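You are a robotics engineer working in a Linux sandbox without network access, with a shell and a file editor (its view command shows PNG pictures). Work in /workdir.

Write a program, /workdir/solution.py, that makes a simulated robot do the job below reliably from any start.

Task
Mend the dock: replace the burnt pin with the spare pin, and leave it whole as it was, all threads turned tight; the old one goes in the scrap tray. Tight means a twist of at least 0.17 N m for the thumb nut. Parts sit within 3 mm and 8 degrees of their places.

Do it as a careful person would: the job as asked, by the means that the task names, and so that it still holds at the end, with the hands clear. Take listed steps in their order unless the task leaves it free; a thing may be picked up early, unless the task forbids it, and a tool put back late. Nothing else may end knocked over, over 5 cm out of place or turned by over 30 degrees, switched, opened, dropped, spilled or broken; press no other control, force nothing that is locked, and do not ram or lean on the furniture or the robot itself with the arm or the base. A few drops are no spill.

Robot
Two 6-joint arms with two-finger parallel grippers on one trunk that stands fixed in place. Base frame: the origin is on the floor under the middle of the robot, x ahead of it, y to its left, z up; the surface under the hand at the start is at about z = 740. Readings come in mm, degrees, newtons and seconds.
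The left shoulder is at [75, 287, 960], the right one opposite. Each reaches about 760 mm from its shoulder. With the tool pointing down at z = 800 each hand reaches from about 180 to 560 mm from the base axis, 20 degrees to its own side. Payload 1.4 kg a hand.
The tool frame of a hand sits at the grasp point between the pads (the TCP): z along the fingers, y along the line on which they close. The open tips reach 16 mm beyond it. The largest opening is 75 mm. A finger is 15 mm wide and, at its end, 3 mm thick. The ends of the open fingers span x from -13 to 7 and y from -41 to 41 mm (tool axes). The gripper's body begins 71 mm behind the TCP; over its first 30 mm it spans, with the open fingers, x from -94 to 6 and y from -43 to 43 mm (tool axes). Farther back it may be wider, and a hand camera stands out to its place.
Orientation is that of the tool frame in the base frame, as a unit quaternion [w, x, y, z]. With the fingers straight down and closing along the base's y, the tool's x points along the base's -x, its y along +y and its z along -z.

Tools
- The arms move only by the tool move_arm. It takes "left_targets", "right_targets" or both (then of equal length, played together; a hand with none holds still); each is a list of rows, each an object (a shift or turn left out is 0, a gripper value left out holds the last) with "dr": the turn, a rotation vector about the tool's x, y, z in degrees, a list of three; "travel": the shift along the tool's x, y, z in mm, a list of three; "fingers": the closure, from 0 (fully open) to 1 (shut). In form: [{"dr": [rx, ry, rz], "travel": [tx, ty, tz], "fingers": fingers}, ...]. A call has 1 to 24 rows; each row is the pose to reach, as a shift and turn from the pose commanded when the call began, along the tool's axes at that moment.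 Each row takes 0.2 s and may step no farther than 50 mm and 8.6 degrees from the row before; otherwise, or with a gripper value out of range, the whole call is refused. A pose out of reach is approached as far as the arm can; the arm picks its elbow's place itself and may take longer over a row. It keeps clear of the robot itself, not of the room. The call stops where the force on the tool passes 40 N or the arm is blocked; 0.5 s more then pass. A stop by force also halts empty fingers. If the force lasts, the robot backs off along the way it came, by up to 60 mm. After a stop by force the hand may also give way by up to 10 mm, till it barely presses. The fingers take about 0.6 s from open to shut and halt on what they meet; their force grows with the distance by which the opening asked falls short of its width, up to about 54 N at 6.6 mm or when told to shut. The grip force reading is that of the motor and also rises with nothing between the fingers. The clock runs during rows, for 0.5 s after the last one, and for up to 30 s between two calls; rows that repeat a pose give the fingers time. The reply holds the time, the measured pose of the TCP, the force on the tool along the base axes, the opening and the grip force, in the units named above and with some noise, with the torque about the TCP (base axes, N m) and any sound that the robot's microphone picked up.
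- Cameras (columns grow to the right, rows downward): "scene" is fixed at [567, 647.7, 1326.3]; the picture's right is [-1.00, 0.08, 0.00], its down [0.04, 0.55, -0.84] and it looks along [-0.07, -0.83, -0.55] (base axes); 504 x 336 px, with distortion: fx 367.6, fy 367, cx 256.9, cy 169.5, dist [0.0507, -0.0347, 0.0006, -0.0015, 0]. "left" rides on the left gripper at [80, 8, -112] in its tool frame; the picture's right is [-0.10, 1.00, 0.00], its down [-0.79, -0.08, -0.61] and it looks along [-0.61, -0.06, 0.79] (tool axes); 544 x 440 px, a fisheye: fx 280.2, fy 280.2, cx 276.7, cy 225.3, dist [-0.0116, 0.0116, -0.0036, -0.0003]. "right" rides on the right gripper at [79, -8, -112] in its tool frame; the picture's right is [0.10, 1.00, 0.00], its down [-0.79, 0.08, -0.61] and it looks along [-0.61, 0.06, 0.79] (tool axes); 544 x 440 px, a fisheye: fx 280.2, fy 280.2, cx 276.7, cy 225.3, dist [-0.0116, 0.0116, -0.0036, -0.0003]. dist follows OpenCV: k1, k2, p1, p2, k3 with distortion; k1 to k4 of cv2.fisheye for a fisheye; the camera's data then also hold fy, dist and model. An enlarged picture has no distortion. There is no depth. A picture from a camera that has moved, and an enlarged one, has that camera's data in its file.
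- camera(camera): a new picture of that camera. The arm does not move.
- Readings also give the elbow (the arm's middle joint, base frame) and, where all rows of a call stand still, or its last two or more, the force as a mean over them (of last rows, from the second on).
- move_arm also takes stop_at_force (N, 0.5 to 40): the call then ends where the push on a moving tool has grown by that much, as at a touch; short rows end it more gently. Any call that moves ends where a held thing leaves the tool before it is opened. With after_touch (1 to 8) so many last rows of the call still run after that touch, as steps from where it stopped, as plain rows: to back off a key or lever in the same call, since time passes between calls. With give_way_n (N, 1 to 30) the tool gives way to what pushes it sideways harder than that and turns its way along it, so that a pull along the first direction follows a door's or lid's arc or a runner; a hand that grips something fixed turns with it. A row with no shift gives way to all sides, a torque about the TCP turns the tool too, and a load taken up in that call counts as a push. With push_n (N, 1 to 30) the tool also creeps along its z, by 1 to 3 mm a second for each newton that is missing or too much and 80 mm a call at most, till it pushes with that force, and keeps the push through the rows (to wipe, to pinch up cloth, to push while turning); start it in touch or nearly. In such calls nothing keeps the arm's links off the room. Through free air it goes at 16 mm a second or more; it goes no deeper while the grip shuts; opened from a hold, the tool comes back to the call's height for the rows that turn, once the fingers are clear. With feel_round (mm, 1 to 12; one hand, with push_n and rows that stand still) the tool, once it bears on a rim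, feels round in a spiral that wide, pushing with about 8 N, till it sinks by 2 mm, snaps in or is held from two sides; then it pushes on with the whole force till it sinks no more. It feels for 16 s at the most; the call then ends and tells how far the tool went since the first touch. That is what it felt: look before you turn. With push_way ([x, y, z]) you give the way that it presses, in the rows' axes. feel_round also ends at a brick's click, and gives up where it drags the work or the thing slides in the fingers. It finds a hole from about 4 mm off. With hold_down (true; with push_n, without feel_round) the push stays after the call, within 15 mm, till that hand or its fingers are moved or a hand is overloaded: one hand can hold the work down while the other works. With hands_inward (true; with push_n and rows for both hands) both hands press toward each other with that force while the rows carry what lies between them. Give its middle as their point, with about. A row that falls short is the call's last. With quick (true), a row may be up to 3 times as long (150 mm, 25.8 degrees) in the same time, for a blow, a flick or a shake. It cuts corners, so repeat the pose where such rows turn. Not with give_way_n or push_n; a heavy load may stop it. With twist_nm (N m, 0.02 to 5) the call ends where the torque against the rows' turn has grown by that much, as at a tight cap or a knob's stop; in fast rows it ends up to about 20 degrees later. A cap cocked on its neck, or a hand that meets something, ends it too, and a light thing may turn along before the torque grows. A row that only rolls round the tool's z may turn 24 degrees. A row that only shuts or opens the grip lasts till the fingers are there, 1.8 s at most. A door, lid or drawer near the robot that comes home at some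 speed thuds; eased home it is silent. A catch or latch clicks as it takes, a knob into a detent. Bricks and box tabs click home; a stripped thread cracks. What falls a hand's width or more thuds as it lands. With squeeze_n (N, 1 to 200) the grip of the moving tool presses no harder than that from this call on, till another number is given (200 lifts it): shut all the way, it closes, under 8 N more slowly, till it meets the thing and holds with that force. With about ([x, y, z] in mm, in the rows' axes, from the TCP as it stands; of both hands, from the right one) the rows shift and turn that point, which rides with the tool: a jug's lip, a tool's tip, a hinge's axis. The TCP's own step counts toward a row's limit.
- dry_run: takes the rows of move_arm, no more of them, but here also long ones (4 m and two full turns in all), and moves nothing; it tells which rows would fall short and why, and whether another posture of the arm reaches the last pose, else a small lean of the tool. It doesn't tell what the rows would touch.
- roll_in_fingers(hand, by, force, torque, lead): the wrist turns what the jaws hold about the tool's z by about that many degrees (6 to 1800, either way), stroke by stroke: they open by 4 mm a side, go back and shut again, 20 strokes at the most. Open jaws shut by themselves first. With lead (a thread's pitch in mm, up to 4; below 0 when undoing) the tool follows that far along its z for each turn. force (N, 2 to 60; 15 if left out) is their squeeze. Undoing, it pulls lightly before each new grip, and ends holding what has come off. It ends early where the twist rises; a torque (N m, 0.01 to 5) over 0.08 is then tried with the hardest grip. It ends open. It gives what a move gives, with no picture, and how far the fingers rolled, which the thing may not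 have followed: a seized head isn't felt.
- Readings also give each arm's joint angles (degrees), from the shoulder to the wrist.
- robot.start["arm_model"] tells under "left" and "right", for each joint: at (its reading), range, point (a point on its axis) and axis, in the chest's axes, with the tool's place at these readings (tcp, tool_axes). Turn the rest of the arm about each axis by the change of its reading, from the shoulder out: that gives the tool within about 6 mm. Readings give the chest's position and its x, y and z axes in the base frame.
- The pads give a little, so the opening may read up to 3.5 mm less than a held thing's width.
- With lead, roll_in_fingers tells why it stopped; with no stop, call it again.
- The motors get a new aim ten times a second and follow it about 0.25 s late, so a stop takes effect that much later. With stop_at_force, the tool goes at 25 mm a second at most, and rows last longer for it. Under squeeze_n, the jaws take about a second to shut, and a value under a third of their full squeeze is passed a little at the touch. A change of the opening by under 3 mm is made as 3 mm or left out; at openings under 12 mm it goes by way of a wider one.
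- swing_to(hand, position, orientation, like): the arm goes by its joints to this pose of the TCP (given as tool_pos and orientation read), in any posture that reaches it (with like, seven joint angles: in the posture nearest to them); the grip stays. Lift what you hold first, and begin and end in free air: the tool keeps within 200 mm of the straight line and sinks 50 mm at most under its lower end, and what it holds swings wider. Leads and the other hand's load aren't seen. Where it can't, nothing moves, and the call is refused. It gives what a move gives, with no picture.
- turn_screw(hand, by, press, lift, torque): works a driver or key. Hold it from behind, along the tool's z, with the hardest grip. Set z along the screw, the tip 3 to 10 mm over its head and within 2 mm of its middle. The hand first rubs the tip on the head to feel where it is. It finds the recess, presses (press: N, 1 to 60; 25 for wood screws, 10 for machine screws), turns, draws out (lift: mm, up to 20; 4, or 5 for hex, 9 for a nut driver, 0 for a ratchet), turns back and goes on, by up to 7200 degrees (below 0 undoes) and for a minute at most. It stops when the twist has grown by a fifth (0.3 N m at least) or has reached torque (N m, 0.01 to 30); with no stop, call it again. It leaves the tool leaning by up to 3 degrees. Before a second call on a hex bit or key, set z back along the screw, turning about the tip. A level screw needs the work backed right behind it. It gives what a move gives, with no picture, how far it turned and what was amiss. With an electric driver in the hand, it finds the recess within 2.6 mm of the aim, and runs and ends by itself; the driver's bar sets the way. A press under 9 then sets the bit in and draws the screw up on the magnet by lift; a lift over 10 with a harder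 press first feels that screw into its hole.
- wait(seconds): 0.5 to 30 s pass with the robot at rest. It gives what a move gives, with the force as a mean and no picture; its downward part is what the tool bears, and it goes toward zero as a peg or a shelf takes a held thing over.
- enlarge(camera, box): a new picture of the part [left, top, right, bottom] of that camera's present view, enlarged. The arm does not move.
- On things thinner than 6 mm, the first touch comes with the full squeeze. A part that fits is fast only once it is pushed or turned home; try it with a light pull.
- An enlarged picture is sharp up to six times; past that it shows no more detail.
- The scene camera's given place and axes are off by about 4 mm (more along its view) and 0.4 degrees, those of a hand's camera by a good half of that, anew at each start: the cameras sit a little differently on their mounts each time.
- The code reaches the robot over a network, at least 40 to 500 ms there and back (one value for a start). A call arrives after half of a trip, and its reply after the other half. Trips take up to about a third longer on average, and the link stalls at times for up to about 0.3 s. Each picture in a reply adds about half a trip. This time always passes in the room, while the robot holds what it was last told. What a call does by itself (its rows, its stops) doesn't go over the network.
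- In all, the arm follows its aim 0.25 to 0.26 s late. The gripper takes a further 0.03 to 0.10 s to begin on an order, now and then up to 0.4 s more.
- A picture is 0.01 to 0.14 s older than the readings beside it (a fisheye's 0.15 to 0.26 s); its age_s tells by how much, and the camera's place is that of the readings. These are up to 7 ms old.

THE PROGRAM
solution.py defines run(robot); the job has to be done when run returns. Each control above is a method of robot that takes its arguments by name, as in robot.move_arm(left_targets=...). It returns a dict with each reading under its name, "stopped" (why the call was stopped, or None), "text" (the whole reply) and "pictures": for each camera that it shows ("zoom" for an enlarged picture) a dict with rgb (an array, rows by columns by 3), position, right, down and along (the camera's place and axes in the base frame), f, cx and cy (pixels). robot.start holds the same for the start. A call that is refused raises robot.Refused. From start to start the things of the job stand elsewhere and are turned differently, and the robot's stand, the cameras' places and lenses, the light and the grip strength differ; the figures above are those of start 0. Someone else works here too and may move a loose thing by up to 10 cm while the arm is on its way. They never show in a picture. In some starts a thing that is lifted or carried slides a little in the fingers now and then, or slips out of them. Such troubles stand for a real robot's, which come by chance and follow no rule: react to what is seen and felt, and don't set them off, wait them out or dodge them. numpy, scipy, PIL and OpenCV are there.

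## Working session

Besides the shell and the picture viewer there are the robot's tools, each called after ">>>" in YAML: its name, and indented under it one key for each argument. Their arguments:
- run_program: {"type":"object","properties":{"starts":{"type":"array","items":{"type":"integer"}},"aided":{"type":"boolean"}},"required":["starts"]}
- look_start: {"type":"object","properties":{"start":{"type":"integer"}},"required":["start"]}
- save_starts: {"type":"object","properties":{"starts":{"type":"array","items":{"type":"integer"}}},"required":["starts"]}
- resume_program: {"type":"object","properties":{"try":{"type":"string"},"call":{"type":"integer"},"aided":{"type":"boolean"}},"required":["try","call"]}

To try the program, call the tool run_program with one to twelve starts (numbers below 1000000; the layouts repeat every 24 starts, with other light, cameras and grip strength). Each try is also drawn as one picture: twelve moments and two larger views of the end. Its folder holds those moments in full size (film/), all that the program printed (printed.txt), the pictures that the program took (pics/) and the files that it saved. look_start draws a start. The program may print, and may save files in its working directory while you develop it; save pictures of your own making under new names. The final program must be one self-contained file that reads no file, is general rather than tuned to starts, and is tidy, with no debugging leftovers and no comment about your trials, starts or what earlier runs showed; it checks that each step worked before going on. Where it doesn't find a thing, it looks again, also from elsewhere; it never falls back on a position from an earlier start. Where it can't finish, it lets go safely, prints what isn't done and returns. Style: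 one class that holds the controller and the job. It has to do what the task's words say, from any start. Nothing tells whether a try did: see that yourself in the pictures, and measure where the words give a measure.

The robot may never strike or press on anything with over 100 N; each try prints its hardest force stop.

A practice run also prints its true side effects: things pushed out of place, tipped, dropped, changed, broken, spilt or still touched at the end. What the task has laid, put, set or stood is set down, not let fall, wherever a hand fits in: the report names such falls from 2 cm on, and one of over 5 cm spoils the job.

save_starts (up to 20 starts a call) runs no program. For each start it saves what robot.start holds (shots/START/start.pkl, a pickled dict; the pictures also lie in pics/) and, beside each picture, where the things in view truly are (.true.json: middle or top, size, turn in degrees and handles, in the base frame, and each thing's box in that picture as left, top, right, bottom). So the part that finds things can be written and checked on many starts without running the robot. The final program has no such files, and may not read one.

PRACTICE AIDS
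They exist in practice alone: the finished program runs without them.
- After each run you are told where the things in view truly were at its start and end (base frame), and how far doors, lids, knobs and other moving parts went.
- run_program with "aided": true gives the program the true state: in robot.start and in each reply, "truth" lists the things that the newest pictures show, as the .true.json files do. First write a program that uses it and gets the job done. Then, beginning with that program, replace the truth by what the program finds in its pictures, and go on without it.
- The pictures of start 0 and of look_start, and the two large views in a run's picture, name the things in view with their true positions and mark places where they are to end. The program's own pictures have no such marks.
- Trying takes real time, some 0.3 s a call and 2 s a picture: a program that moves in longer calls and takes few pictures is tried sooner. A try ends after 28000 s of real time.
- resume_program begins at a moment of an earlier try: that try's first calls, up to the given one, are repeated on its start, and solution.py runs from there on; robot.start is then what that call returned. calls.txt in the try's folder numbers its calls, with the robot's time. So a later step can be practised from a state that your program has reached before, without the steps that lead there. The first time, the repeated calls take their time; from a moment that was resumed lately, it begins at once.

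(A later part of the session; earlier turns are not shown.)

```bash
cd /workdir; sed -n 331,640p src/d_job.py
```

```text
            poses = self.placings(thing, ways, tilt, np.arange(84, -1, -2.0 if thing.round else -6.0))
            touch = self.clearance(thing.shape, poses.reshape(-1, 4, 4), 1, thing).reshape(poses.shape[:2]) < 0.5
            found += list(poses[:, 1:][touch[:, 1:] & ~touch[:, :-1]])
        return found

    def ranked(self, thing, guesses, slack, riders=()):
        """Guesses moved to where they best meet the picture, with their scores, the likeliest first.

        The slack is how far they may be off in height and in tilt."""
        eye, others, options = self.eye(), self.in_view(thing), []
        for guess in guesses:
            covariance = level_spread(guess, 2 + thing.shape.radius / 12, *slack, 7)
            group = [(shape, inv(eye) @ guess @ local) for shape, local in [(thing.shape, np.eye(4)), *riders]]
            score, placed = align(self.pictures[0], group, covariance, others, 120)
            options.append((score, eye @ placed))
        return sorted(options, key=lambda option: -option[0])

    def identify(self, thing, ways):
        """The pose in which a thing truly fills a patch, or None."""
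        guesses = self.resting(thing, ways) + ([] if thing.seat is None else [self.seats(thing)[0][0]])
        slack = (3.0, 2.0) if thing.round or thing is self.tray else (8.0, 8.0)
        guesses = [guess for score, guess in self.ranked(thing, guesses, slack)[:6]
                   if score > 0.3 and self.exposed(thing, guess) > 0.6]
        if not guesses:
            return None
        self.pictures = self.pictures[:1]
        self.zoom(apply(guesses[0], thing.shape.centre), 1.3 * thing.shape.radius + 10)
        fits = [self.measure(thing, guess, 6.0, *slack) for guess in guesses]
        if thing is self.ring:
            turned = max(fits, key=merit).pose @ ROUND_ABOUT[:12]
            fits += [self.measure(thing, guess) for _, guess in self.ranked(thing, turned, (1, 1))[:2]]
        found = max(fits, key=merit)
        stands = abs(self.clearance(thing.shape, found.pose[None], 12, thing)[0]) < 12
        return found.pose if found.good and found.share > 0.65 and stands else None

    def search(self, thing):
        """Looks for a thing anywhere in the last picture."""
        eye, patches = self.eye(), self.patches(thing)
        if thing.last is not None:
            patches.sort(key=lambda ways: angle_between(unit(ways.mean(0)), unit(thing.last[:3, 3] - eye[:3, 3])))
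        for ways in patches if thing is self.burnt and self.tray.pose is not None else ():
            thing.pose = shift(*meet(eye, unit(ways.mean(0)), TABLE + 25)[:2], TABLE + TRAY_FLOOR)
            if self.in_tray(thing):
                return True
        thing.pose = None
        for ways in patches[:4]:
            if thing.pose is None:
                thing.pose = self.identify(thing, ways)
        if thing.pose is not None and not thing.round and thing.last is not None:
            thing.pose = thing.pose @ spin(180 * (thing.pose[:3, 1] @ thing.last[:3, 1] < 0))
            thing.pose = thing.pose @ spin(180 * (thing is self.bridge and self.way_round(thing.pose) < 0))
        thing.seated = thing.pose is not None and thing.seat is not None and self.is_seated(thing)
        return thing.pose is not None

    def way_round(self, placed):
        """Whether the bridge's odd hole is where this pose has it (1) or opposite (-1); 0 if it can't be seen."""
        picture, into, contrasts = self.pictures[-1], inv(self.eye()), []
        xs, ys = grid(np.arange(-6, 6.1), np.arange(-6, 6.1))
        for y in (LIVE_Y, -LIVE_Y):
            points = apply(into @ placed, np.c_[xs, ys + y, 10 + 0 * xs])
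            pixels = project(picture, points)
            hidden = cast(self.in_view(self.bridge, self.live, self.burnt), unit(points))[0] < size(points)
            if hidden.any() or not inside(picture, pixels, 2).all():
                return 0
            columns, rows = np.rint(pixels).astype(int).T
            contrasts.append(np.log(picture.rgb[rows, columns] + 8).std(0).mean())
        return int(contrasts[0] > 1.6 * contrasts[1]) - int(contrasts[1] > 1.6 * contrasts[0])

    def view(self, point, distance, aside=0.0, arms=None):
        """Brings a hand's camera to look at a point; tells whether any arm could."""
        options = []
        for arm in arms or self.hands():
            swivels, leans, further = grid(aside + np.array([-15, 0, 15]), np.arange(-5, 51, 5), (1, 1.2, 1.5))
            rotations = aim(radial(arm, point) + swivels, leans)
            ahead = arm.mount[:3, 3] + np.outer(distance * further, unit(np.array([-0.27, 0, 1])))
            tools = pose(rotations, point - (rotations @ ahead[..., None])[..., 0])
            costs = strain(arm, tools) + 3 * further + (arm is not self.arm) + np.abs(swivels - aside) / 50
            costs[self.clearance(gripper(round(WIDE)), tools, 30, floor=TABLE + 40) < 25] = np.inf
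            options.append((costs.min(), arm, tools[costs.argmin()]))
        cost, arm, tool = min(options, key=lambda option: option[0])
        if cost < np.inf:
            self.use(arm)
            self.travel(tool, None if self.held else WIDE)
        return cost < np.inf

    def locate(self, thing):
        """Finds a thing: where it was last, from several sides, and then all over the table."""
        middle = self.dock[:3, 3]
        views = [] if thing.last is None else [(np.r_[thing.last[:2, 3], TABLE], 260, aside) for aside in (0, 55, -55)]
        views += [(middle + (x, y, 0), 330, aside) for aside in (0, 45, -45)
                  for x, y in ((-60, -130), (70, -60), (-60, 160), (40, 300), (0, -300), (-180, 0))]
        for view in views:
            if thing.pose is None and self.view(*view):
                self.look()
                self.search(thing)
        if thing.pose is None:
            raise RuntimeError(f"the {thing.name} is nowhere to be seen")

    # ------------------------------------------------------------ the first look round

    def calibrate_camera(self):
        """Measures how the camera sits on its mount, by the fingers in its picture."""
        self.zoom(apply(self.tool(), (-8, 0, 0)), 62)
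        hand = gripper(round(self.width(), 1), DARK)
        found = match(self.pictures, hand, inv(self.arm.mount), spread(3, 3, 3, 0.3, 0.3, 0.3), [])
        if found.share > 0.6:
            self.arm.mount = inv(found.pose)
        self.pictures = self.pictures[:1]
        return found.share > 0.6

    def sight_dock(self):
        """Finds the whole dock in the last picture; gives its pose in the frame of the camera, or None."""
        into, parts = inv(self.eye()), [self.bridge, self.ring, *self.nuts]
        riders = [(thing.shape, thing.seat) for thing in parts]
        around = [(shape, inv(self.bridge.seat) @ local) for shape, local in [(DOCK, np.eye(4)), *riders[1:]]]
        for ways in sorted(self.patches(self.bridge), key=len, reverse=True)[:3]:
            guesses = self.placings(self.bridge, ways, 0, self.bridge.seat[2, 3:])[:, 0]
            for _, guess in self.ranked(self.bridge, guesses, (2, 1), around)[:2]:
                found = Record(pose=into @ guess @ inv(self.bridge.seat))
                for scale in (1.0, 0.5):
                    covariance = scale * spread(10, 10, 12, 4, 4, 4)
                    found = match(self.pictures, DOCK, found.pose, covariance, self.hand_in_view(), riders)
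                if found.share > 0.65 and found.count > 100:
                    return found.pose
        return None

    def calibrate(self):
        """Ties the working arm to the dock; the first sighting also fixes where the dock is taken to stand."""
        arm, known = self.arm, [(thing, thing.pose) for thing in self.things]
        dock, self.dock = self.dock, None
        self.snap(1.5)
        for thing in self.things:
            thing.pose = None
        seen = self.sight_dock() if self.calibrate_camera() else None
        self.dock = dock
        for thing, placed in known:
            thing.pose = placed
        if seen is None:
            return False
        tool, placed = self.tool(), self.eye() @ seen
        if dock is None:
            upright = pose(turn(np.degrees(np.cross(placed[:3, 2], UP))), tool[:3, 3]) @ shift(*-tool[:3, 3])
            self.set_dock(levelled(upright @ placed))
        if placed[:3, 1] @ self.dock[:3, 1] < 0:
            seen = seen @ spin(180)
        predict(arm, self.joints(), 0)
        correct(arm, self.joints(), self.dock @ inv(arm.mount @ seen), REMAINDER)
        arm.calibrated = True
        return True

    def set_dock(self, placed):
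        self.dock = placed
        for thing in (*self.nuts, self.ring, self.bridge, self.burnt, self.live):
            thing.pose, thing.seated = placed @ thing.seat, True

    def find_dock(self):
        spots = [np.array([x, y, TABLE]) for x in (470, 380, 580) for y in (100, 300, -60)]
        for spot, arm in product(spots, self.arms):
            if self.view(spot * (1, np.sign(arm.points[0, 1]), 1), 350, arms=[arm]) and self.calibrate():
                return
        raise RuntimeError("the dock is nowhere to be seen")

    def survey(self):
        """Finds the dock with each hand, which way round it stands, and what lies about it."""
        for self.arm in self.arms[::-1]:
            self.travel(self.rest_pose(self.arm), WIDE)
        self.find_dock()
        way, middle = 0, self.dock[:3, 3]
        far, near = sorted(self.arms, key=lambda arm: -size(arm.points[0] - middle))
        for arm in (far, near):
            looks = 0
            for distance, aside in ((330, 0), (270, 40), (250, -35), (400, 20), (230, 0), (400, -20)):
                if looks >= 2 and (way or arm is far):
                    break
                if self.view(middle, distance, aside, [arm]) and (arm.calibrated or self.calibrate()):
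                    self.look((self.bridge.pose[:3, 3], 70))
                    looks, way = looks + 1, way + self.way_round(self.bridge.pose)
                    for thing in (self.tray, self.spare):
                        if thing.pose is None:
                            self.search(thing)
        if not way:
            raise RuntimeError("the holes in the bridge can't be made out")
        self.set_dock(self.dock @ spin(180 * (way < 0)))
        for thing in (self.tray, self.spare):
            self.locate(thing)
        self.surveyed = True

    # ------------------------------------------------------------ planning

    def hover_height(self, thing, placed):
        """How far a thing has to rise from a pose to be clear of the dock or the tray."""
        heights = np.arange(0, 70, 2.0)
        gaps = room(thing.shape, shift(z=heights) @ placed, self.bodies(thing), 3)
        near_tray = self.tray.pose is not None and size((placed - self.tray.pose)[:2, 3]) < 60
        return HOVER + max(heights[gaps < 2.9].max(initial=0), 30 * near_tray)

    def misses_end(self, arm, tools):
        """Whether an end of the dock lies beyond the top of the picture, for poses of the tool over the dock."""
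        ends = apply(inv(tools @ arm.mount) @ self.dock, [(0, -100, BASE_TOP), (0, 100, BASE_TOP)])
        return (ends[..., 1] < -0.9 * ends[..., 2]).any(-1) & (size((tools - self.dock)[:, :2, 3]) < STUD_Y)

    def awkwardness(self, arm, thing, grasp, tools, rise):
        """The cost of coming down to grips from that height: the arm's strain, and the want of room for the hand.

        A bridge that is to go on hides the far end of the dock, so the near end should be in view."""
        costs = posture(arm, tools)
        if thing is self.bridge and not thing.seated:
            costs += 4 * self.misses_end(arm, shift(z=thing.entry) @ tools)
        for height in (0, rise + 8):
            good = np.isfinite(costs)
            costs[good] = np.maximum(costs[good], strain(arm, shift(z=height) @ tools[good]))
        for height, need, limit in ((0, -4 if self.held else 0.7, 2), (8, 1, 14), (rise / 2, 1, 2), (rise, 1, 2)):
            good = np.isfinite(costs)
            gaps = self.clearance(gripper(grasp.opening), shift(z=height) @ tools[good], limit, thing)
            costs[good] += np.where(gaps < need, np.inf, (limit - gaps) / 5)
        return costs

    def best_move(self, thing, placed, goals, costs, margin=0.4):
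        """The cheapest arm, grip and goal, within a margin, for taking a thing from a pose to a goal; or None."""
        best, rise = None, self.hover_height(thing, goals[0])
        for grasp, arm in product([self.grasp] if self.held else thing.grasps, self.hands()):
            if best and margin == np.inf:
                break
            if self.held:
                grips, first = inv(self.hold)[None], np.zeros(1)
            else:
                grips, first = grips_of(thing, grasp, placed)
                first += self.awkwardness(arm, thing, grasp, placed @ grips, self.hover_height(thing, placed))
                first += 0.7 * (arm is not self.arm)
            grip, goal = grid(np.flatnonzero(np.isfinite(first)), np.arange(len(goals)))
            squared = spin((thing.round and grasp is thing.grasps[0]) * (90 - bearing(grips[:, :3, 1])))
            tools = goals[goal] @ (squared @ grips)[grip]
            bounds = first[grip] + costs[goal] + posture(arm, tools)
            bounds[lowest(gripper(grasp.opening), tools) < TABLE - 2] = np.inf
            order = np.argsort(bounds)[:min(2400, np.isfinite(bounds).sum())]
            for batch in np.array_split(order, range(150, len(order), 150)):
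                if not len(batch) or best and bounds[batch[0]] > best.cost - margin:
                    break
                second = self.awkwardness(arm, thing, grasp, tools[batch], rise)
                total = first[grip[batch]] + second + costs[goal[batch]]
                if total.min() < (best.cost if best else np.inf):
                    choice = batch[total.argmin()]
                    best = Record(cost=total.min(), arm=arm, grasp=grasp, grip=grips[grip[choice]],
                                  goal=goals[goal[choice]] @ squared[grip[choice]])
        return best

    def is_free(self, thing, poses):
        """Whether there is bare mat for a thing at these poses, with room round it for the fingers."""
        taken = cv2.morphologyEx((~self.clear).astype(np.uint8), cv2.MORPH_OPEN, np.ones((2, 2)))
        gaps = CELL * cv2.distanceTransform(np.pad(1 - taken[1:-1, 1:-1], 1), cv2.DIST_L2, 3)
        cells = np.rint((apply(poses, thing.shape.points[::7]) - CELLS[0, 0])[..., :2] / CELL).astype(int)
        cells = np.clip(cells, 0, np.array(gaps.shape) - 1)
        free = gaps[cells[..., 0], cells[..., 1]].min(1) > 15
        free[free] = room(thing.shape, poses[free], self.bodies(thing), 36) > 35
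        return free

    def spots(self, thing, tilt=0):
        """Free places on the mat where a thing can be set down with that tilt, and their costs."""
        step, (x, y) = 40.0 if tilt else 20.0, self.dock[:2, 3]
        xs, ys = grid(np.arange(310, 620, step), np.arange(-480, 481, step))
        turns = np.arange(0, 360, 45) if tilt % 180 else np.array([0] if thing.round else [0, 20, -20, 180])
        ways = tipped(thing, tilt, bearing(self.dock[:3, 1]) - 90 + turns)
        poses, costs = crossed(shift(xs, ys, TABLE), np.hypot(xs - x, ys - y) / 150 + ramp(xs - x, -60, 40),
                               ways, ramp(abs(turns), 0, 40) * (not tilt))
        free = np.flatnonzero(self.is_free(thing, poses))
        order = free[np.argsort(costs[free])[:60 if len(turns) == 1 else 200]]
        return crossed(poses[order], costs[order], ROUND_ABOUT[::12 if tilt % 180 else 2 if thing.round else 24])

    def seats(self, thing):
        """The poses in which a thing is at home in the dock; a nut first rests on top of its thread."""
        seat = self.dock @ shift(z=THREAD * (thing.shape is NUT)) @ thing.seat
        if thing is self.ring:
            return crossed(seat[None], np.zeros(1), spin(np.array([0.0, 180.0])), (0, 2))
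        return crossed(seat[None], np.zeros(1), ROUND_ABOUT if thing.round else ROUND_ABOUT[:1])

    def scrap_places(self, pin):
        """Poses in which a pin stands or lies in the tray, and their costs."""
        xs, ys = grid((-15, 0, 15), (-22, 0, 22))
        ways = np.concatenate([tipped(pin, tilt, np.arange(0, 360, 15)) for tilt in (0, 90, -90)])
        return crossed(self.tray.pose @ shift(xs, ys, TRAY_FLOOR), np.hypot(xs, ys) / 60, ways)

    def stops(self, thing, tilt, goals):
        """Some of the spots for a thing with that tilt from which it can go on to one of the goals."""
        held, self.held = self.held, None
        poses, costs = self.spots(thing, tilt)
        costs, tried = costs + size((poses - goals[0][0])[:, :2, 3]) / 150, {}
        for index in np.argsort(costs):
            key = tuple(poses[index, :3, 2 * thing.round:].ravel().round(1))
            if key not in tried and sum(tried.values()) < 8 and len(tried) < 60:
                tried[key] = self.best_move(thing, poses[index], *goals, np.inf) is not None
            costs[index] += 0 if tried.get(key) else np.inf
        self.held = held
        return poses[np.isfinite(costs)], costs[np.isfinite(costs)]

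    def stages(self, thing, places):
        """The goals for a move, the best first: the places themselves, then ever earlier stops on the way to them."""
        goals = places(thing)
        yield goals
        for tilt in (0, 90, 180)[:1 + thing.round + (thing.shape is NUT)]:
            yield self.stops(thing, tilt, goals)
            goals = self.spots(thing, tilt)
            yield goals

    def plan(self, thing, places):
        """The next move that brings a thing to one of its places, or else nearer to them."""
        for stage, (goals, costs) in enumerate(self.stages(thing, places)):
            move = self.best_move(thing, thing.pose, goals, costs) if len(goals) else None
            if move:
                move.final = stage == 0
                return move
```

```bash
cd /workdir; sed -n 641,918p src/d_job.py
```

```text
        fallen = thing.shape is NUT and not (self.held or thing.seated or self.is_aside(thing))
        if fallen and self.bridge.seated and not thing.trapped:
            thing.trapped = True
            raise InterruptedError(f"the {thing.name} can't be reached while the bridge is on")
        raise RuntimeError(f"there is no way to move the {thing.name}")

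    # ------------------------------------------------------------ handling things

    def spot_of(self, thing, placed):
        return apply(placed, thing.shape.centre), thing.shape.radius + 12

    def has_moved(self, thing, tolerance):
        """Measures a thing anew; tells whether it lies farther than the tolerance from where it was thought to be."""
        believed = thing.pose
        found = self.measure(thing, believed)
        thing.pose = found.pose
        if not found.good:
            self.lose(thing, believed)
            self.search(thing)
            raise InterruptedError(f"the {thing.name} is not where it was")
        return size(offset(thing.pose, believed)) > tolerance

    def pick(self, thing, move):
        """Measures a thing from close by, grips it and lifts it clear."""
        self.use(move.arm)
        self.grasp = move.grasp
        rise, tool = self.hover_height(thing, thing.pose), thing.pose @ move.grip
        above = max(apply(thing.pose, thing.shape.points)[:, 2].max() - tool[2, 3], 0) + 16
        self.travel(shift(z=min(rise, 18) + above) @ tool, self.grasp.opening)
        self.look(self.spot_of(thing, thing.pose))
        if self.has_moved(thing, 12):
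            raise InterruptedError(f"the {thing.name} has moved")
        placed, seated = thing.pose, thing.seated
        if self.lower(placed @ move.grip):
            self.fingers(0)
        if abs(self.width() - self.grasp.width) > 2.5:
            self.let_go()
            raise InterruptedError(f"the fingers missed the {thing.name}")
        self.hold = inv(self.tool()) @ placed
        self.hold[1, 3] = inv(move.grip)[1, 3] if thing.round else self.hold[1, 3] - (self.hold @ move.grip)[1, 3]
        self.held, thing.pose, thing.seated = thing, None, False
        if not self.rise(rise):
            self.press(placed @ inv(self.hold), 0)
            self.let_go()
            thing.pose, thing.seated = placed, seated
            raise InterruptedError(f"the {thing.name} doesn't come free")

    def let_go(self):
        if self.held:
            self.held.pose = self.tool() @ self.hold
        self.held = None
        self.fingers(self.grasp.opening)
        self.rise(40)

    def insert(self, thing, goal):
        """Fits the load into its seat, and feels round as long as that gets it on; tells whether it went home."""
        entry = self.dock[2, 3] + thing.seat[2, 3] + thing.entry - goal[2, 3]
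        mouths = [(0, 0, 0)] if thing.round else [(0, -STUD_Y, 0), (0, STUD_Y, 0)]
        spots = [(apply(goal, mouth) + UP * (entry + 12), 32) for mouth in mouths]
        for _ in range(3):
            if not self.lower(shift(z=entry + 4) @ goal @ inv(self.hold), np.inf):
                return False
            self.look(*spots)
            if size((apply(self.tool() @ self.hold, mouths) - apply(goal, mouths))[:, :2]).max() < 1.6:
                break
        tool = goal @ inv(self.hold)
        self.steer(shift(z=entry + 1.5) @ tool, 0.7)
        above, before = self.press(tool), np.inf
        while 2.5 < above < before - 2:
            self.feel()
            above, before = self.press(tool), above
        return above <= 2.5

    def put(self, thing, places, move=None):
        """Carries the load to one of its places or to a stop on the way; failing that, it lays it aside."""
        for attempt, places in enumerate([places] * 4 + [self.spots] * 3):
            move = self.plan(thing, places) if attempt or not move else move
            goal, rise, kind = move.goal, self.hover_height(thing, move.goal), places if move.final else self.spots
            self.travel(shift(z=rise) @ goal @ move.grip)
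            self.look(self.spot_of(thing, self.tool() @ self.hold))
            tool = goal @ inv(self.hold)
            if (size(offset(tool, goal @ move.grip)) > 10 or kind == self.scrap_places and self.has_moved(self.tray, 3)
                    or kind == self.spots and not self.is_free(thing, goal[None])[0]):
                continue
            if kind != self.seats:
                self.steer(shift(z=11) @ tool, 0.7, 0.9)
                self.press(tool)
            elif not self.insert(thing, goal):
                self.rise(rise + goal[2, 3] - (self.tool() @ self.hold)[2, 3])
                continue
            return self.let_go()
        raise InterruptedError(f"the {thing.name} can't be put down")

    def check(self, thing):
        """Measures where a thing that was let go has come to rest."""
        believed = thing.pose
        self.look(self.spot_of(thing, believed))
        found = self.measure(thing, believed, 3.0, 3.0, 3.0)
        thing.pose = found.pose
        if not found.good:
            self.lose(thing, believed)
            if not self.search(thing):
                self.locate(thing)
        thing.seated = self.is_seated(thing)

    def is_seated(self, thing):
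        away = inv(self.dock @ thing.seat) @ thing.pose
        return (size(away[:2, 3]) < 2.8 and -2 < away[2, 3] < 2 + THREAD * (thing.shape is NUT) and tilt_of(away) < 5
                and (thing.round or abs(away[1, 0]) < 0.07))

    def is_aside(self, thing):
        return thing.pose is not None and room(thing.shape, thing.pose[None], [(DOCK, self.dock)], 12)[0] > 10

    def in_tray(self, thing):
        if thing.pose is None or self.tray.pose is None:
            return False
        return (np.abs(apply(inv(self.tray.pose) @ thing.pose, thing.shape.centre)) < (42, 52, 35)).all()

    def bring(self, thing, places):
        """Makes one move towards the places of a thing; what is lost is first looked for."""
        if places == self.scrap_places:
            self.locate(self.tray)
        if thing.pose is None and not self.held:
            return self.locate(thing)
        move = self.plan(thing, places)
        if not self.held:
            self.pick(thing, move)
        self.put(thing, places, move)
        self.check(thing)

    # ------------------------------------------------------------ the nuts

    def strokes_for(self, nut):
        """The arm, the lean and the run of headings with which the fingers can turn a nut furthest at a time."""
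        options, point = [], apply(nut.pose, NUT_GRIP)
        for arm, lean in product(self.hands(), (11, 16, 22, 28, 34, 40)):
            headings = radial(arm, point) + np.arange(-130, 131, 10.0)
            tools = pad_at(point, headings, lean)
            costs = np.maximum(strain(arm, tools), strain(arm, shift(z=30) @ tools))
            good = (costs < 3.5) & (self.clearance(gripper(NUT_OPEN), tools, 3, nut) > 1.5)
            runs = np.split(np.arange(len(good)), np.flatnonzero(~good))
            run = max((run[good[run]] for run in runs), key=len)
            if len(run) > 3:
                worth = len(run) / (1 + lean / 40) / (1 + 0.15 * (arm is not self.arm))
                options.append((worth, arm, lean, headings[run]))
        if not options:
            raise RuntimeError("a thumb nut is out of reach")
        return max(options, key=lambda option: option[0])[1:]

    def height_of(self, nut):
        return (nut.pose - self.dock @ nut.seat)[2, 3]

    def stroke(self, nut, lean, start, end, rise=0.0, hop=0.0):
        """Joint angles that take the pads round a nut from one heading to another, rising and hopping on the way."""
        share = np.linspace(0, 1, 23)
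        heights = rise * share + hop * np.minimum(1, 6 * np.minimum(share, 1 - share))
        tools = pad_at(apply(nut.pose, NUT_GRIP), start + (end - start) * share, lean)
        return joints_for(self.arm, shift(z=heights) @ tools, 0.5)[0]

    def wring(self, nut, lean, last):
        """Turns a gripped nut on in small steps, up to the last heading; tells whether it bears the full twist."""
        start = self.heading(last + 120)
        for heading in np.arange(start - 4, max(start - 30, last), -4):
            self.follow(self.stroke(nut, lean, heading, heading)[:5])
            if self.reading[self.arm.name + "_ft_torque"][2] > TIGHT:
                return True
        return False

    def screw(self, nut, turns):
        """Turns a nut on its stud stroke by stroke, upwards for turns above zero, and notes whether it is tight."""
        arm, lean, headings = self.strokes_for(nut)
        self.use(arm)
        self.grasp = nut.grasps[0]
        first, last = headings[[0, -1]] if turns > 0 else headings[[-1, 0]]
        count, tight = int(np.ceil(abs(turns) * 360 / abs(last - first))), False
        self.travel(shift(z=30) @ pad_at(apply(nut.pose, NUT_GRIP), first, lean), NUT_OPEN)
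        self.look(self.spot_of(nut, nut.pose))
        free = self.lower(pad_at(apply(nut.pose, NUT_GRIP), first, lean))
        arm.lead[2] = 0
        for left in range(count * free, 0, -1):
            height = np.clip(self.height_of(nut) + PITCH * turns / count, 0, THREAD)
            rise, end = height - self.height_of(nut), first + turns * 360 / count
            path = self.stroke(nut, lean, first, end, rise)
            free = self.follow(path if turns < 0 and height < 0.5 else paced(path), NUT_WIDTH - 7, first=True,
                               **({"twist_nm": SNUG} if turns < 0 else {}))
            if abs(self.width() - NUT_WIDTH) > 2.5 or not free and turns > 0:
                break
            nut.pose = shift(z=rise * free) @ nut.pose
            tight = not free and self.wring(nut, lean, last)
            if tight or left == 1:
                break
            path = self.stroke(nut, lean, end if free else self.heading(last + 120), first, hop=7)
            if not self.follow(paced(path), NUT_OPEN, first=True):
                break
            miss = offset(true_pose(arm, path[-1]), self.tool())
            arm.lead[:3] += np.clip(0.7 * miss[:3], -3, 3)
            arm.lead[2] = np.clip(arm.lead[2], -2, 3)
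        self.let_go()
        self.check(nut)
        nut.tight = tight and nut.seated

    def take_off(self, thing):
        if thing.shape is NUT and thing.seated:
            self.screw(thing, max(THREAD - self.height_of(thing), 0.5) / PITCH + 0.3)
        self.bring(thing, self.spots)

    def put_on(self, nut):
        """Sets a nut on its stud or screws it down; one that binds too high up is backed off again."""
        if not nut.seated:
            return self.bring(nut, self.seats)
        self.screw(nut, -self.height_of(nut) / PITCH - 1)
        if nut.tight and self.height_of(nut) > 2.8:
            self.screw(nut, 2)

    # ------------------------------------------------------------ the whole job

    def steps(self):
        """The steps that are left, judged by where things were last seen."""
        if not self.surveyed:
            yield "find the dock and its parts", self.survey
        for nut in self.nuts:
            nut.trapped = nut.trapped and not self.is_aside(nut)
        if not self.spare.seated or any(nut.trapped for nut in self.nuts):
            for thing in sorted((*self.nuts, self.ring, self.bridge), key=lambda thing: thing.trapped):
                if not self.is_aside(thing):
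                    yield f"take off the {thing.name}", self.take_off, thing
        if not self.in_tray(self.burnt):
            yield "put the burnt pin in the scrap tray", self.bring, self.burnt, self.scrap_places
        for thing in (self.spare, self.bridge, self.ring):
            if not (thing.seated and self.spare.seated):
                yield f"fit the {thing.name}", self.bring, thing, self.seats
        for nut in self.nuts:
            if not nut.tight:
                yield f"put on and tighten the {nut.name}", self.put_on, nut

    def attempt(self, action, *arguments):
        """Tries a step once. It is not given up while a load keeps the hands from being used freely."""
        try:
            action(*arguments)
        except (InterruptedError, self.robot.Refused) as trouble:
            print(f"Beginning anew: {trouble}.")
        except RuntimeError:
            if not self.held:
                raise
            self.unload()

    def unload(self):
        """Lays aside what the hand holds, or else sets it down where it is."""
        with suppress(RuntimeError, InterruptedError, self.robot.Refused):
            if self.held:
                self.put(self.held, self.spots)
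        with suppress(InterruptedError, self.robot.Refused):
            if self.held:
                self.press(shift(z=TABLE - lowest(self.held.shape, self.tool() @ self.hold)) @ self.tool())
                self.let_go()

    def withdraw(self):
        self.unload()
        with suppress(InterruptedError, self.robot.Refused):
            self.rise(20)
            self.travel(self.rest_pose(self.arm))

    def work(self):
        tries = Counter()
        try:
            while step := next(self.steps(), None):
                tries[step[0]] += 1
                if tries[step[0]] > 20:
                    raise RuntimeError(f"all tries to {step[0]} have failed")
                self.attempt(*step[1:])
        except RuntimeError as trouble:
            print(f"Stopped: {trouble}. Not done: {'; '.join(step[0] for step in self.steps())}.")
        finally:
            self.withdraw()


def run(robot):
    DockMender(robot).work()
```

```bash
cd /workdir; for d in runs/021_start*; do echo "== $d"; grep -i "anew\|insert\|feel\|BLOCKED\|REFUSED\|LOSE\|wring" $d/printed.txt | cut -c1-170 | head -40; done
```

```text
== runs/021_start48
 268   571  832 r   feel -12.8 stopped in row 1 (right hand): the force on the tool changed by as much as was asked; the commanded pose now lies on the row's line, as far
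 270   574  834 r   insert True [-0.1 -0.8 21.8 -0.6 -0.  59.8]
 304   624  914 r   feel -8.3 stopped in row 2 (right hand): it sank and bears again, or is held from two sides; the commanded pose is now the measured one F[ 0.8  0.5 -1
 307   640  938 r   feel -4.9 stopped in row 2 (right hand): it sank and bears again, or is held from two sides; the commanded pose is now the measured one F[ 1.   1.5 -0
 309   642  941 r   insert True [-0.   0.5 54.7 -0.1  0.2 -0. ]
 343   704 1039 r   feel -4.2 stopped in row 1 (right hand): the force on the tool changed by as much as was asked; the commanded pose now lies on the row's line, as far 
 345   706 1042 r   insert True [-0.6 -0.5 65.2 -0.4  0.6 -0.1]
Beginning anew: the fingers missed the first thumb nut.
 365   735 1085 r   LOSE first thumb nut [-115.5   18.3    0.8    0.1   -0.    15.1] F[-0.2 -1.1 -0.9] T[0.02, 0.02, 0.0] w41.6
Beginning anew: the first thumb nut is not where it was.
 391   772 1144 r   insert True [  0.3 -72.   75.5   0.1  -0.3  60.3]
 423   856 1257 r   wring from p[  0.8 -70.7 102.3] h-92 l12 F[ 2.5  0.1 -0.3] T[0.13, 0.23, 0.0] w23.4
 426   861 1268 r   wring False p[  0.6 -72.  102.1] h-102 l11 F[-0.5  0.4  0. ] T[-0.06, -0.2, 0.14] w23.4
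 428   866 1274 r   wring from p[  2.1 -75.3 104. ] h-237 l12 F[1.8 0.3 1.5] T[-0.07, 0.39, -0.04] w23.9
 433   874 1290 r   wring True p[  1.5 -76.3 104.2] h-253 l11 F[ 0.5 -0.8 -0.7] T[-0.07, -0.07, 0.37] w23.7
 463   917 1351 r   insert True [  0.1  72.1  75.8   0.1  -0.  -15.2]
 509  1044 1502 r   wring from p[ -3.   68.2 104.5] h80 l22 F[ 1.2 -0.1 -3.4] T[-0.04, 0.31, -0.08] w23.9
 516  1056 1522 r   wring True p[ -4.1  67.9 104. ] h54 l22 F[-0.1  0.7  0.3] T[-0.05, -0.15, 0.31] w23.9
== runs/021_start49
 260   536  811 r   insert True [-0.   0.3 22.3  0.1  0.2 59.9]
 306   614  935 r   feel -26.1 stopped in row 2 (right hand): the force on the tool changed by as much as was asked; the commanded pose now lies on the row's line, as far
 308   616  938 r   insert True [ 0.2  1.2 54.3 -0.3 -0.1 -0.2]
 342   677 1031 r   feel 2.2 stopped in row 2 (right hand): the force on the tool changed by as much as was asked; the commanded pose now lies on the row's line, as far a
 345   680 1036 r   insert True [-0.  -1.4 64.7 -0.8 -0.2  0.3]
 376   739 1134 r   feel -4.1 stopped in row 1 (right hand): the force on the tool changed by as much as was asked; the commanded pose now lies on the row's line, as far 
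 377   740 1137 r   insert True [ -0.1 -71.1  75.6  -0.1   0.   29.1]
 411   829 1254 r   wring from p[  1.8 -75.5 103.5] h-243 l11 F[ 0.3 -0.9  0.4] T[-0.08, 0.34, 0.02] w23.4
 418   840 1280 r   wring True p[  0.8 -75.8 103.5] h-269 l11 F[ 2.9 -0.9 -1.1] T[-0.01, 0.04, 0.38] w23.5
 448   883 1343 r   insert True [ -0.1  72.1  75.6   0.3  -0.1 -14.9]
 494  1006 1489 r   wring from p[ -1.5  67.4 103.9] h82 l22 F[ 0.5  0.7 -1.6] T[-0.02, 0.28, -0.02] w23.6
 501  1018 1509 r   wring False p[ -2.7  68.7 104.1] h56 l22 F[ 1.2  0.6 -0.5] T[-0.07, 0.1, 0.28] w23.3
 503  1021 1513 r   wring from p[ -0.5  67.4 102.9] h-259 l22 F[-3.5 -1.1 -0.3] T[0.02, -0.34, -0.1] w23.6
 506  1026 1522 r   wring True p[ -1.6  67.7 103.1] h-268 l22 F[ 1.3 -0.2  0. ] T[0.07, -0.11, 0.37] w23.8
== runs/021_start50
 241   497  721 r   insert True [ 0.1 -0.1 21.4  0.2  0.2 89.9]
 274   554  805 r   feel -15.4 stopped in row 2 (right hand): it sank and bears again, or is held from two sides; the commanded pose is now the measured one F[ 0.3  0.8 -
 275   556  807 r   insert True [-0.6 -0.3 53.8 -0.7 -0.6 -0. ]
 310   622  908 r   feel -3.3 stopped in row 2 (right hand): the force on the tool changed by as much as was asked; the commanded pose now lies on the row's line, as far 
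 312   624  912 r   insert True [-0.5 -1.2 64.9 -0.1 -0.4 -0. ]
 342   669  985 r   insert True [  0.3 -72.1  75.7   0.2   0.1  14.8]
 374   757 1106 r   wring from p[  1.8 -71.7 104. ] h-96 l12 F[1.1 1.  1.1] T[0.06, 0.19, -0.01] w23.4
 375   759 1110 r   wring False p[  0.5 -71.  103.6] h-98 l11 F[ 1.2 -0.9 -0.1] T[-0.16, 0.21, 0.11] w23.0
 377   764 1117 r   wring from p[  0.9 -74.5 105.5] h-244 l12 F[ 1.8  0.1 -3.3] T[-0.2, 0.38, -0.15] w23.7
 383   774 1138 r   wring True p[  1.6 -73.5 105.2] h-264 l11 F[ 0.5 -1.3  0.1] T[0.07, -0.16, 0.35] w23.4
 413   822 1207 r   insert True [ 0.5 72.7 76.1 -0.1 -0.2 14.9]
 447   915 1320 r   wring from p[  1.9  69.3 104.1] h-254 l11 F[0.8 1.1 0.6] T[-0.04, -0.1, 0.0] w23.4
 453   926 1336 r   wring True p[  0.8  69.5 103.6] h84 l11 F[-1.  -1.9  0. ] T[0.0, -0.08, 0.32] w23.4
== runs/021_start51
 256   491  737 r   insert True [ 0.4 -0.  24.2 -0.2  0.1 90.3]
 290   540  811 r   feel -5.3 stopped in row 2 (right hand): it sank and bears again, or is held from two sides; the commanded pose is now the measured one F[ 0.6  0.2 -0
 295   561  844 r   feel -2.5 stopped in row 1 (right hand): the force on the tool changed by as much as was asked; the commanded pose now lies on the row's line, as far 
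 296   562  846 r   insert True [ 0.4 -0.7 55.2 -1.5 -0.2  0.3]
 330   626  948 r   feel -0.0 stopped in row 2 (right hand): the force on the tool changed by as much as was asked; the commanded pose now lies on the row's line, as far 
 332   628  952 r   insert True [-0.2  1.2 63.   0.  -0.2  0.3]
 362   671 1021 r   insert True [  0.6 -72.6  75.4   0.1   0.2  29.9]
 396   761 1148 r   wring from p[ -1.5 -72.9 104. ] h-14 l11 F[ 0.4  0.5 -0.2] T[-0.05, -0.02, -0.01] w23.5
 403   772 1173 r   wring False p[ -1.4 -71.9 103.7] h-39 l12 F[ 0.4 -1.   0.7] T[-0.14, 0.04, 0.3] w23.5
 405   777 1178 r   wring from p[  1.6 -75.6 106.5] h-241 l11 F[ 2.4  0.8 -2.6] T[-0.11, 0.19, -0.16] w23.8
 407   780 1186 r   wring True p[  1.7 -75.4 106. ] h-246 l11 F[-1.6 -0.7  1.8] T[0.08, -0.2, 0.38] w23.8
 437   824 1251 r   insert True [-0.  73.1 76.6  0.2 -0.2 -0.1]
 479   926 1378 r   wring from p[ -2.1  70.3 104.2] h41 l11 F[0.7 1.7 2.1] T[-0.17, 0.06, -0.03] w23.2
 485   936 1396 r   wring True p[ -2.1  70.9 103.6] h19 l10 F[-1.2 -1.1  0.9] T[-0.04, 0.05, 0.34] w23.2
== runs/021_start52
 270   527  779 r   insert True [ 0.1  0.6 21.9  0.   0.1 90. ]
 314   601  894 r   feel 0.9 stopped in row 1 (right hand): the force on the tool changed by as much as was asked; the commanded pose now lies on the row's line, as far a
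 319   607  901 r   insert True [ 0.   1.2 54.8  0.4 -0.2  0.2]
 353   669  997 r   feel 1.0 stopped in row 2 (right hand): the force on the tool changed by as much as was asked; the commanded pose now lies on the row's line, as far a
 356   673 1002 r   insert True [-0.6 -0.5 66.5 -0.6 -0.6  0.1]
 386   714 1069 r   insert True [ -0.1 -71.9  76.2  -0.   -0.2  -0.1]
 418   797 1181 r   wring from p[  0.2 -70.6 103.7] h-81 l12 F[0.3 0.1 0.8] T[0.15, -0.08, -0.06] w23.4
 422   804 1195 r   wring False p[ -0.  -70.6 103.5] h-95 l12 F[0.6 0.9 1.6] T[-0.04, 0.08, 0.17] w23.4
 424   809 1201 r   wring from p[  1.5 -75.3 106.9] h-230 l11 F[ 2.8  0.9 -0.2] T[-0.24, 0.33, -0.16] w23.8
 428   815 1214 r   wring True p[  1.4 -74.3 106.6] h-243 l11 F[-0.7 -0.1  2.1] T[0.17, -0.25, 0.32] w23.8
 464   883 1301 r   feel -4.2 stopped in row 2 (right hand): the force on the tool changed by as much as was asked; the commanded pose now lies on the row's line, as far 
 465   884 1302 r   insert True [  1.1  71.5  76.2  -0.3   0.4 -15.3]
 511  1056 1499 r   wring from p[ -1.5  68.4 102.2] h80 l35 F[ 0.  -0.9  0. ] T[0.09, 0.01, 0.03] w23.8
 518  1068 1520 r   wring False p[ -2.9  68.9 102.7] h55 l34 F[-0.6  0.8  0.9] T[-0.01, -0.1, 0.25] w23.8
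 520  1072 1525 r   wring from p[  0.2  67.  106.5] h-264 l34 F[-1.1 -0.6 -1.5] T[0.03, 0.2, -0.05] w23.1
 523  1076 1534 r   wring True p[ -0.6  66.8 106.4] h88 l35 F[-0.3 -1.6  1.3] T[0.03, -0.21, 0.35] w23.1
== runs/021_start53
 177   368  575 r   LOSE bridge [-1.4 -0.3 90.3 -0.6  0.1  0.3] F[ 2.1  1.  -0.5] T[0.0, -0.02, 0.02] w0.0
Beginning anew: the bridge slipped out.
 180   372  582 r   dock 1 0.38/80 REFUSED [0. 0. 0. 0. 0. 0.] [ 1.  -2.5  0.1 -0.1 -0.1 -0.2]
 182   374  585 r   dock 1 0.39/82 REFUSED [0. 0. 0. 0. 0. 0.] [ 1.2 -2.5  0.1 -0.1 -0.1 -0.2]
 261   507  778 r   insert True [ 0.5 -0.3 22.5 -0.1  0.1 75.1]
 295   567  871 r   feel -4.5 stopped in row 1 (right hand): the force on the tool changed by as much as was asked; the commanded pose now lies on the row's line, as far 
 298   577  887 r   feel -9.5 stopped in row 2 (right hand): it sank and bears again, or is held from two sides; the commanded pose is now the measured one F[ 0.5 -0.9 -1
 299   578  889 r   insert True [-0.5  1.8 56.3  1.6  0.5  0.3]
 332   623  964 r   insert True [ 0.6 -1.2 63.7  0.   0.  -0.1]
 363   683 1063 r   feel -3.5 stopped in row 2 (right hand): the force on the tool changed by as much as was asked; the commanded pose now lies on the row's line, as far 
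 364   684 1065 r   insert True [  0.2 -72.4  75.7   0.2   0.1  -0. ]
 398   774 1192 r   wring from p[ -1.6 -70.8 103.4] h-22 l11 F[0.3 0.6 2.9] T[-0.23, 0.05, -0.06] w23.8
 404   784 1213 r   wring True p[ -1.4 -71.4 103. ] h-43 l11 F[-0.2 -1.1  1. ] T[0.1, -0.1, 0.33] w23.8
 434   827 1281 r   insert True [ 0.2 71.9 75.8  0.1 -0.1 -0.1]
 468   916 1389 r   wring from p[  1.4  69.3 103. ] h-241 l11 F[-3.5 -0.8 -0.5] T[-0.11, 0.11, -0.06] w23.8
 475   928 1407 r   wring True p[  0.6  68.9 103.2] h-266 l11 F[ 0.5 -0.1  1.7] T[-0.04, 0.23, 0.32] w23.8
== runs/021_start56
 265   640  865 r   insert True [-0.7  1.1 21.2 -0.1 -0.  60.1]
 299   715  964 r   feel 0.8 stopped in row 2 (right hand): the force on the tool changed by as much as was asked; the commanded pose now lies on the row's line, as far a
 304   722  974 r   insert True [ 0.3  0.7 53.8  0.1 -0.4 -0.1]
 338   794 1084 r   feel -1.3 stopped in row 2 (right hand): the force on the tool changed by as much as was asked; the commanded pose now lies on the row's line, as far 
 340   796 1088 r   insert True [-0.6 -0.2 66.4 -0.4 -0.4 -0.1]
 370   848 1166 r   insert True [  0.4 -71.   75.1   0.2  -0.   -0.1]
 404   947 1287 r   wring from p[  0.4 -73.1 103.4] h-256 l11 F[-1.9  0.5  0.1] T[-0.05, -0.09, -0.03] w23.6
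 411   961 1306 r   wring False p[  0.5 -73.1 103.5] h80 l11 F[-0.3 -1.3 -1.4] T[0.06, -0.23, 0.29] w23.2
 413   964 1311 r   wring from p[  1.6 -75.4 106.9] h-226 l11 F[-0.9 -0.3 -2.5] T[0.14, -0.29, -0.1] w23.2
 415   968 1317 r   wring True p[  2.4 -75.2 106.3] h-230 l11 F[ 0.1 -1.  -0.8] T[0.1, -0.27, 0.36] w23.2
 446  1039 1406 r   feel -3.6 stopped in row 2 (right hand): the force on the tool changed by as much as was asked; the commanded pose now lies on the row's line, as far 
 447  1040 1408 r   insert True [  0.8  72.4  75.7  -0.4   0.3 -15.7]
 499  1218 1625 r   wring from p[ -3.8  68.8 102.8] h86 l29 F[-0.6 -2.2 -0.6] T[0.15, 0.07, -0.02] w23.8
 506  1231 1646 r   wring True p[ -4.2  68.2 103.3] h62 l30 F[0.  0.4 1.4] T[0.01, -0.22, 0.37] w23.8
== runs/021_start57
 246   550  806 l   LOSE scrap tray [ 76.7 300.   -5.7   3.7   1.8  93.3] F[-0.1 -0.1  0.6] T[0.03, 0.03, -0.01] w12.3
Beginning anew: the scrap tray is not where it was.
 293   628  916 r   insert True [-0.3  0.8 22.  -0.3  0.2 90.3]
 354   731 1070 r   feel -2.6 stopped in row 2 (right hand): the force on the tool changed by as much as was asked; the commanded pose now lies on the row's line, as far 
 359   749 1094 r   feel -11.6 stopped in row 2 (right hand): it sank and bears again, or is held from two sides; the commanded pose is now the measured one F[-0.2 -0.5 -
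 361   752 1098 r   insert True [ 0.2  0.4 54.3  0.6 -0.1 -0. ]
 396   822 1200 r   feel 1.5 stopped in row 2 (right hand): the force on the tool changed by as much as was asked; the commanded pose now lies on the row's line, as far a
 399   826 1206 r   insert True [-0.7  0.7 63.3 -0.1 -0.1 -0.3]
 428   875 1276 r   insert True [  0.1 -71.8  76.1  -0.1   0.1 -14.9]
 460   965 1368 r   wring from p[  1.3 -72.2 104.2] h-102 l12 F[ 0.2 -1.1 -2.4] T[0.1, -0.04, -0.07] w23.1
 462   968 1376 r   wring False p[  0.7 -72.1 104.2] h-107 l12 F[ 1.8 -1.7 -3.1] T[-0.09, 0.39, 0.15] w23.1
 464   974 1382 r   wring from p[  0.9 -75.5 106.1] h-253 l12 F[-0.2  0.1  1.1] T[0.09, -0.06, -0.03] w23.1
 469   983 1400 r   wring True p[  0.7 -75.1 105.7] h-269 l11 F[ 1.  -0.6  2.4] T[-0.03, 0.0, 0.31] w23.1
 500  1051 1496 r   feel -5.2 stopped in row 1 (right hand): the force on the tool changed by as much as was asked; the commanded pose now lies on the row's line, as far 
 501  1052 1498 r   insert True [-0.6 73.5 75.5  0.2  0.8 44.6]
 541  1167 1646 r   wring from p[ -5.4  74.4 104.9] h-19 l16 F[-0.6  0.1 -3.9] T[0.26, -0.12, 0.0] w23.7
 548  1180 1663 r   wring False p[ -3.9  74.2 104.3] h-43 l16 F[-0.2  0.1  1.2] T[-0.3, 0.19, 0.3] w23.7
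 550  1184 1669 r   wring from p[ -1.4  64.4 103.1] h-266 l17 F[-2.4 -0.8 -0.8] T[0.06, -0.18, -0.05] w23.1
 553  1190 1677 r   wring True p[ -2.8  64.9 103.4] h85 l17 F[-0.2 -1.  -0.4] T[-0.07, -0.23, 0.36] w23.1
```

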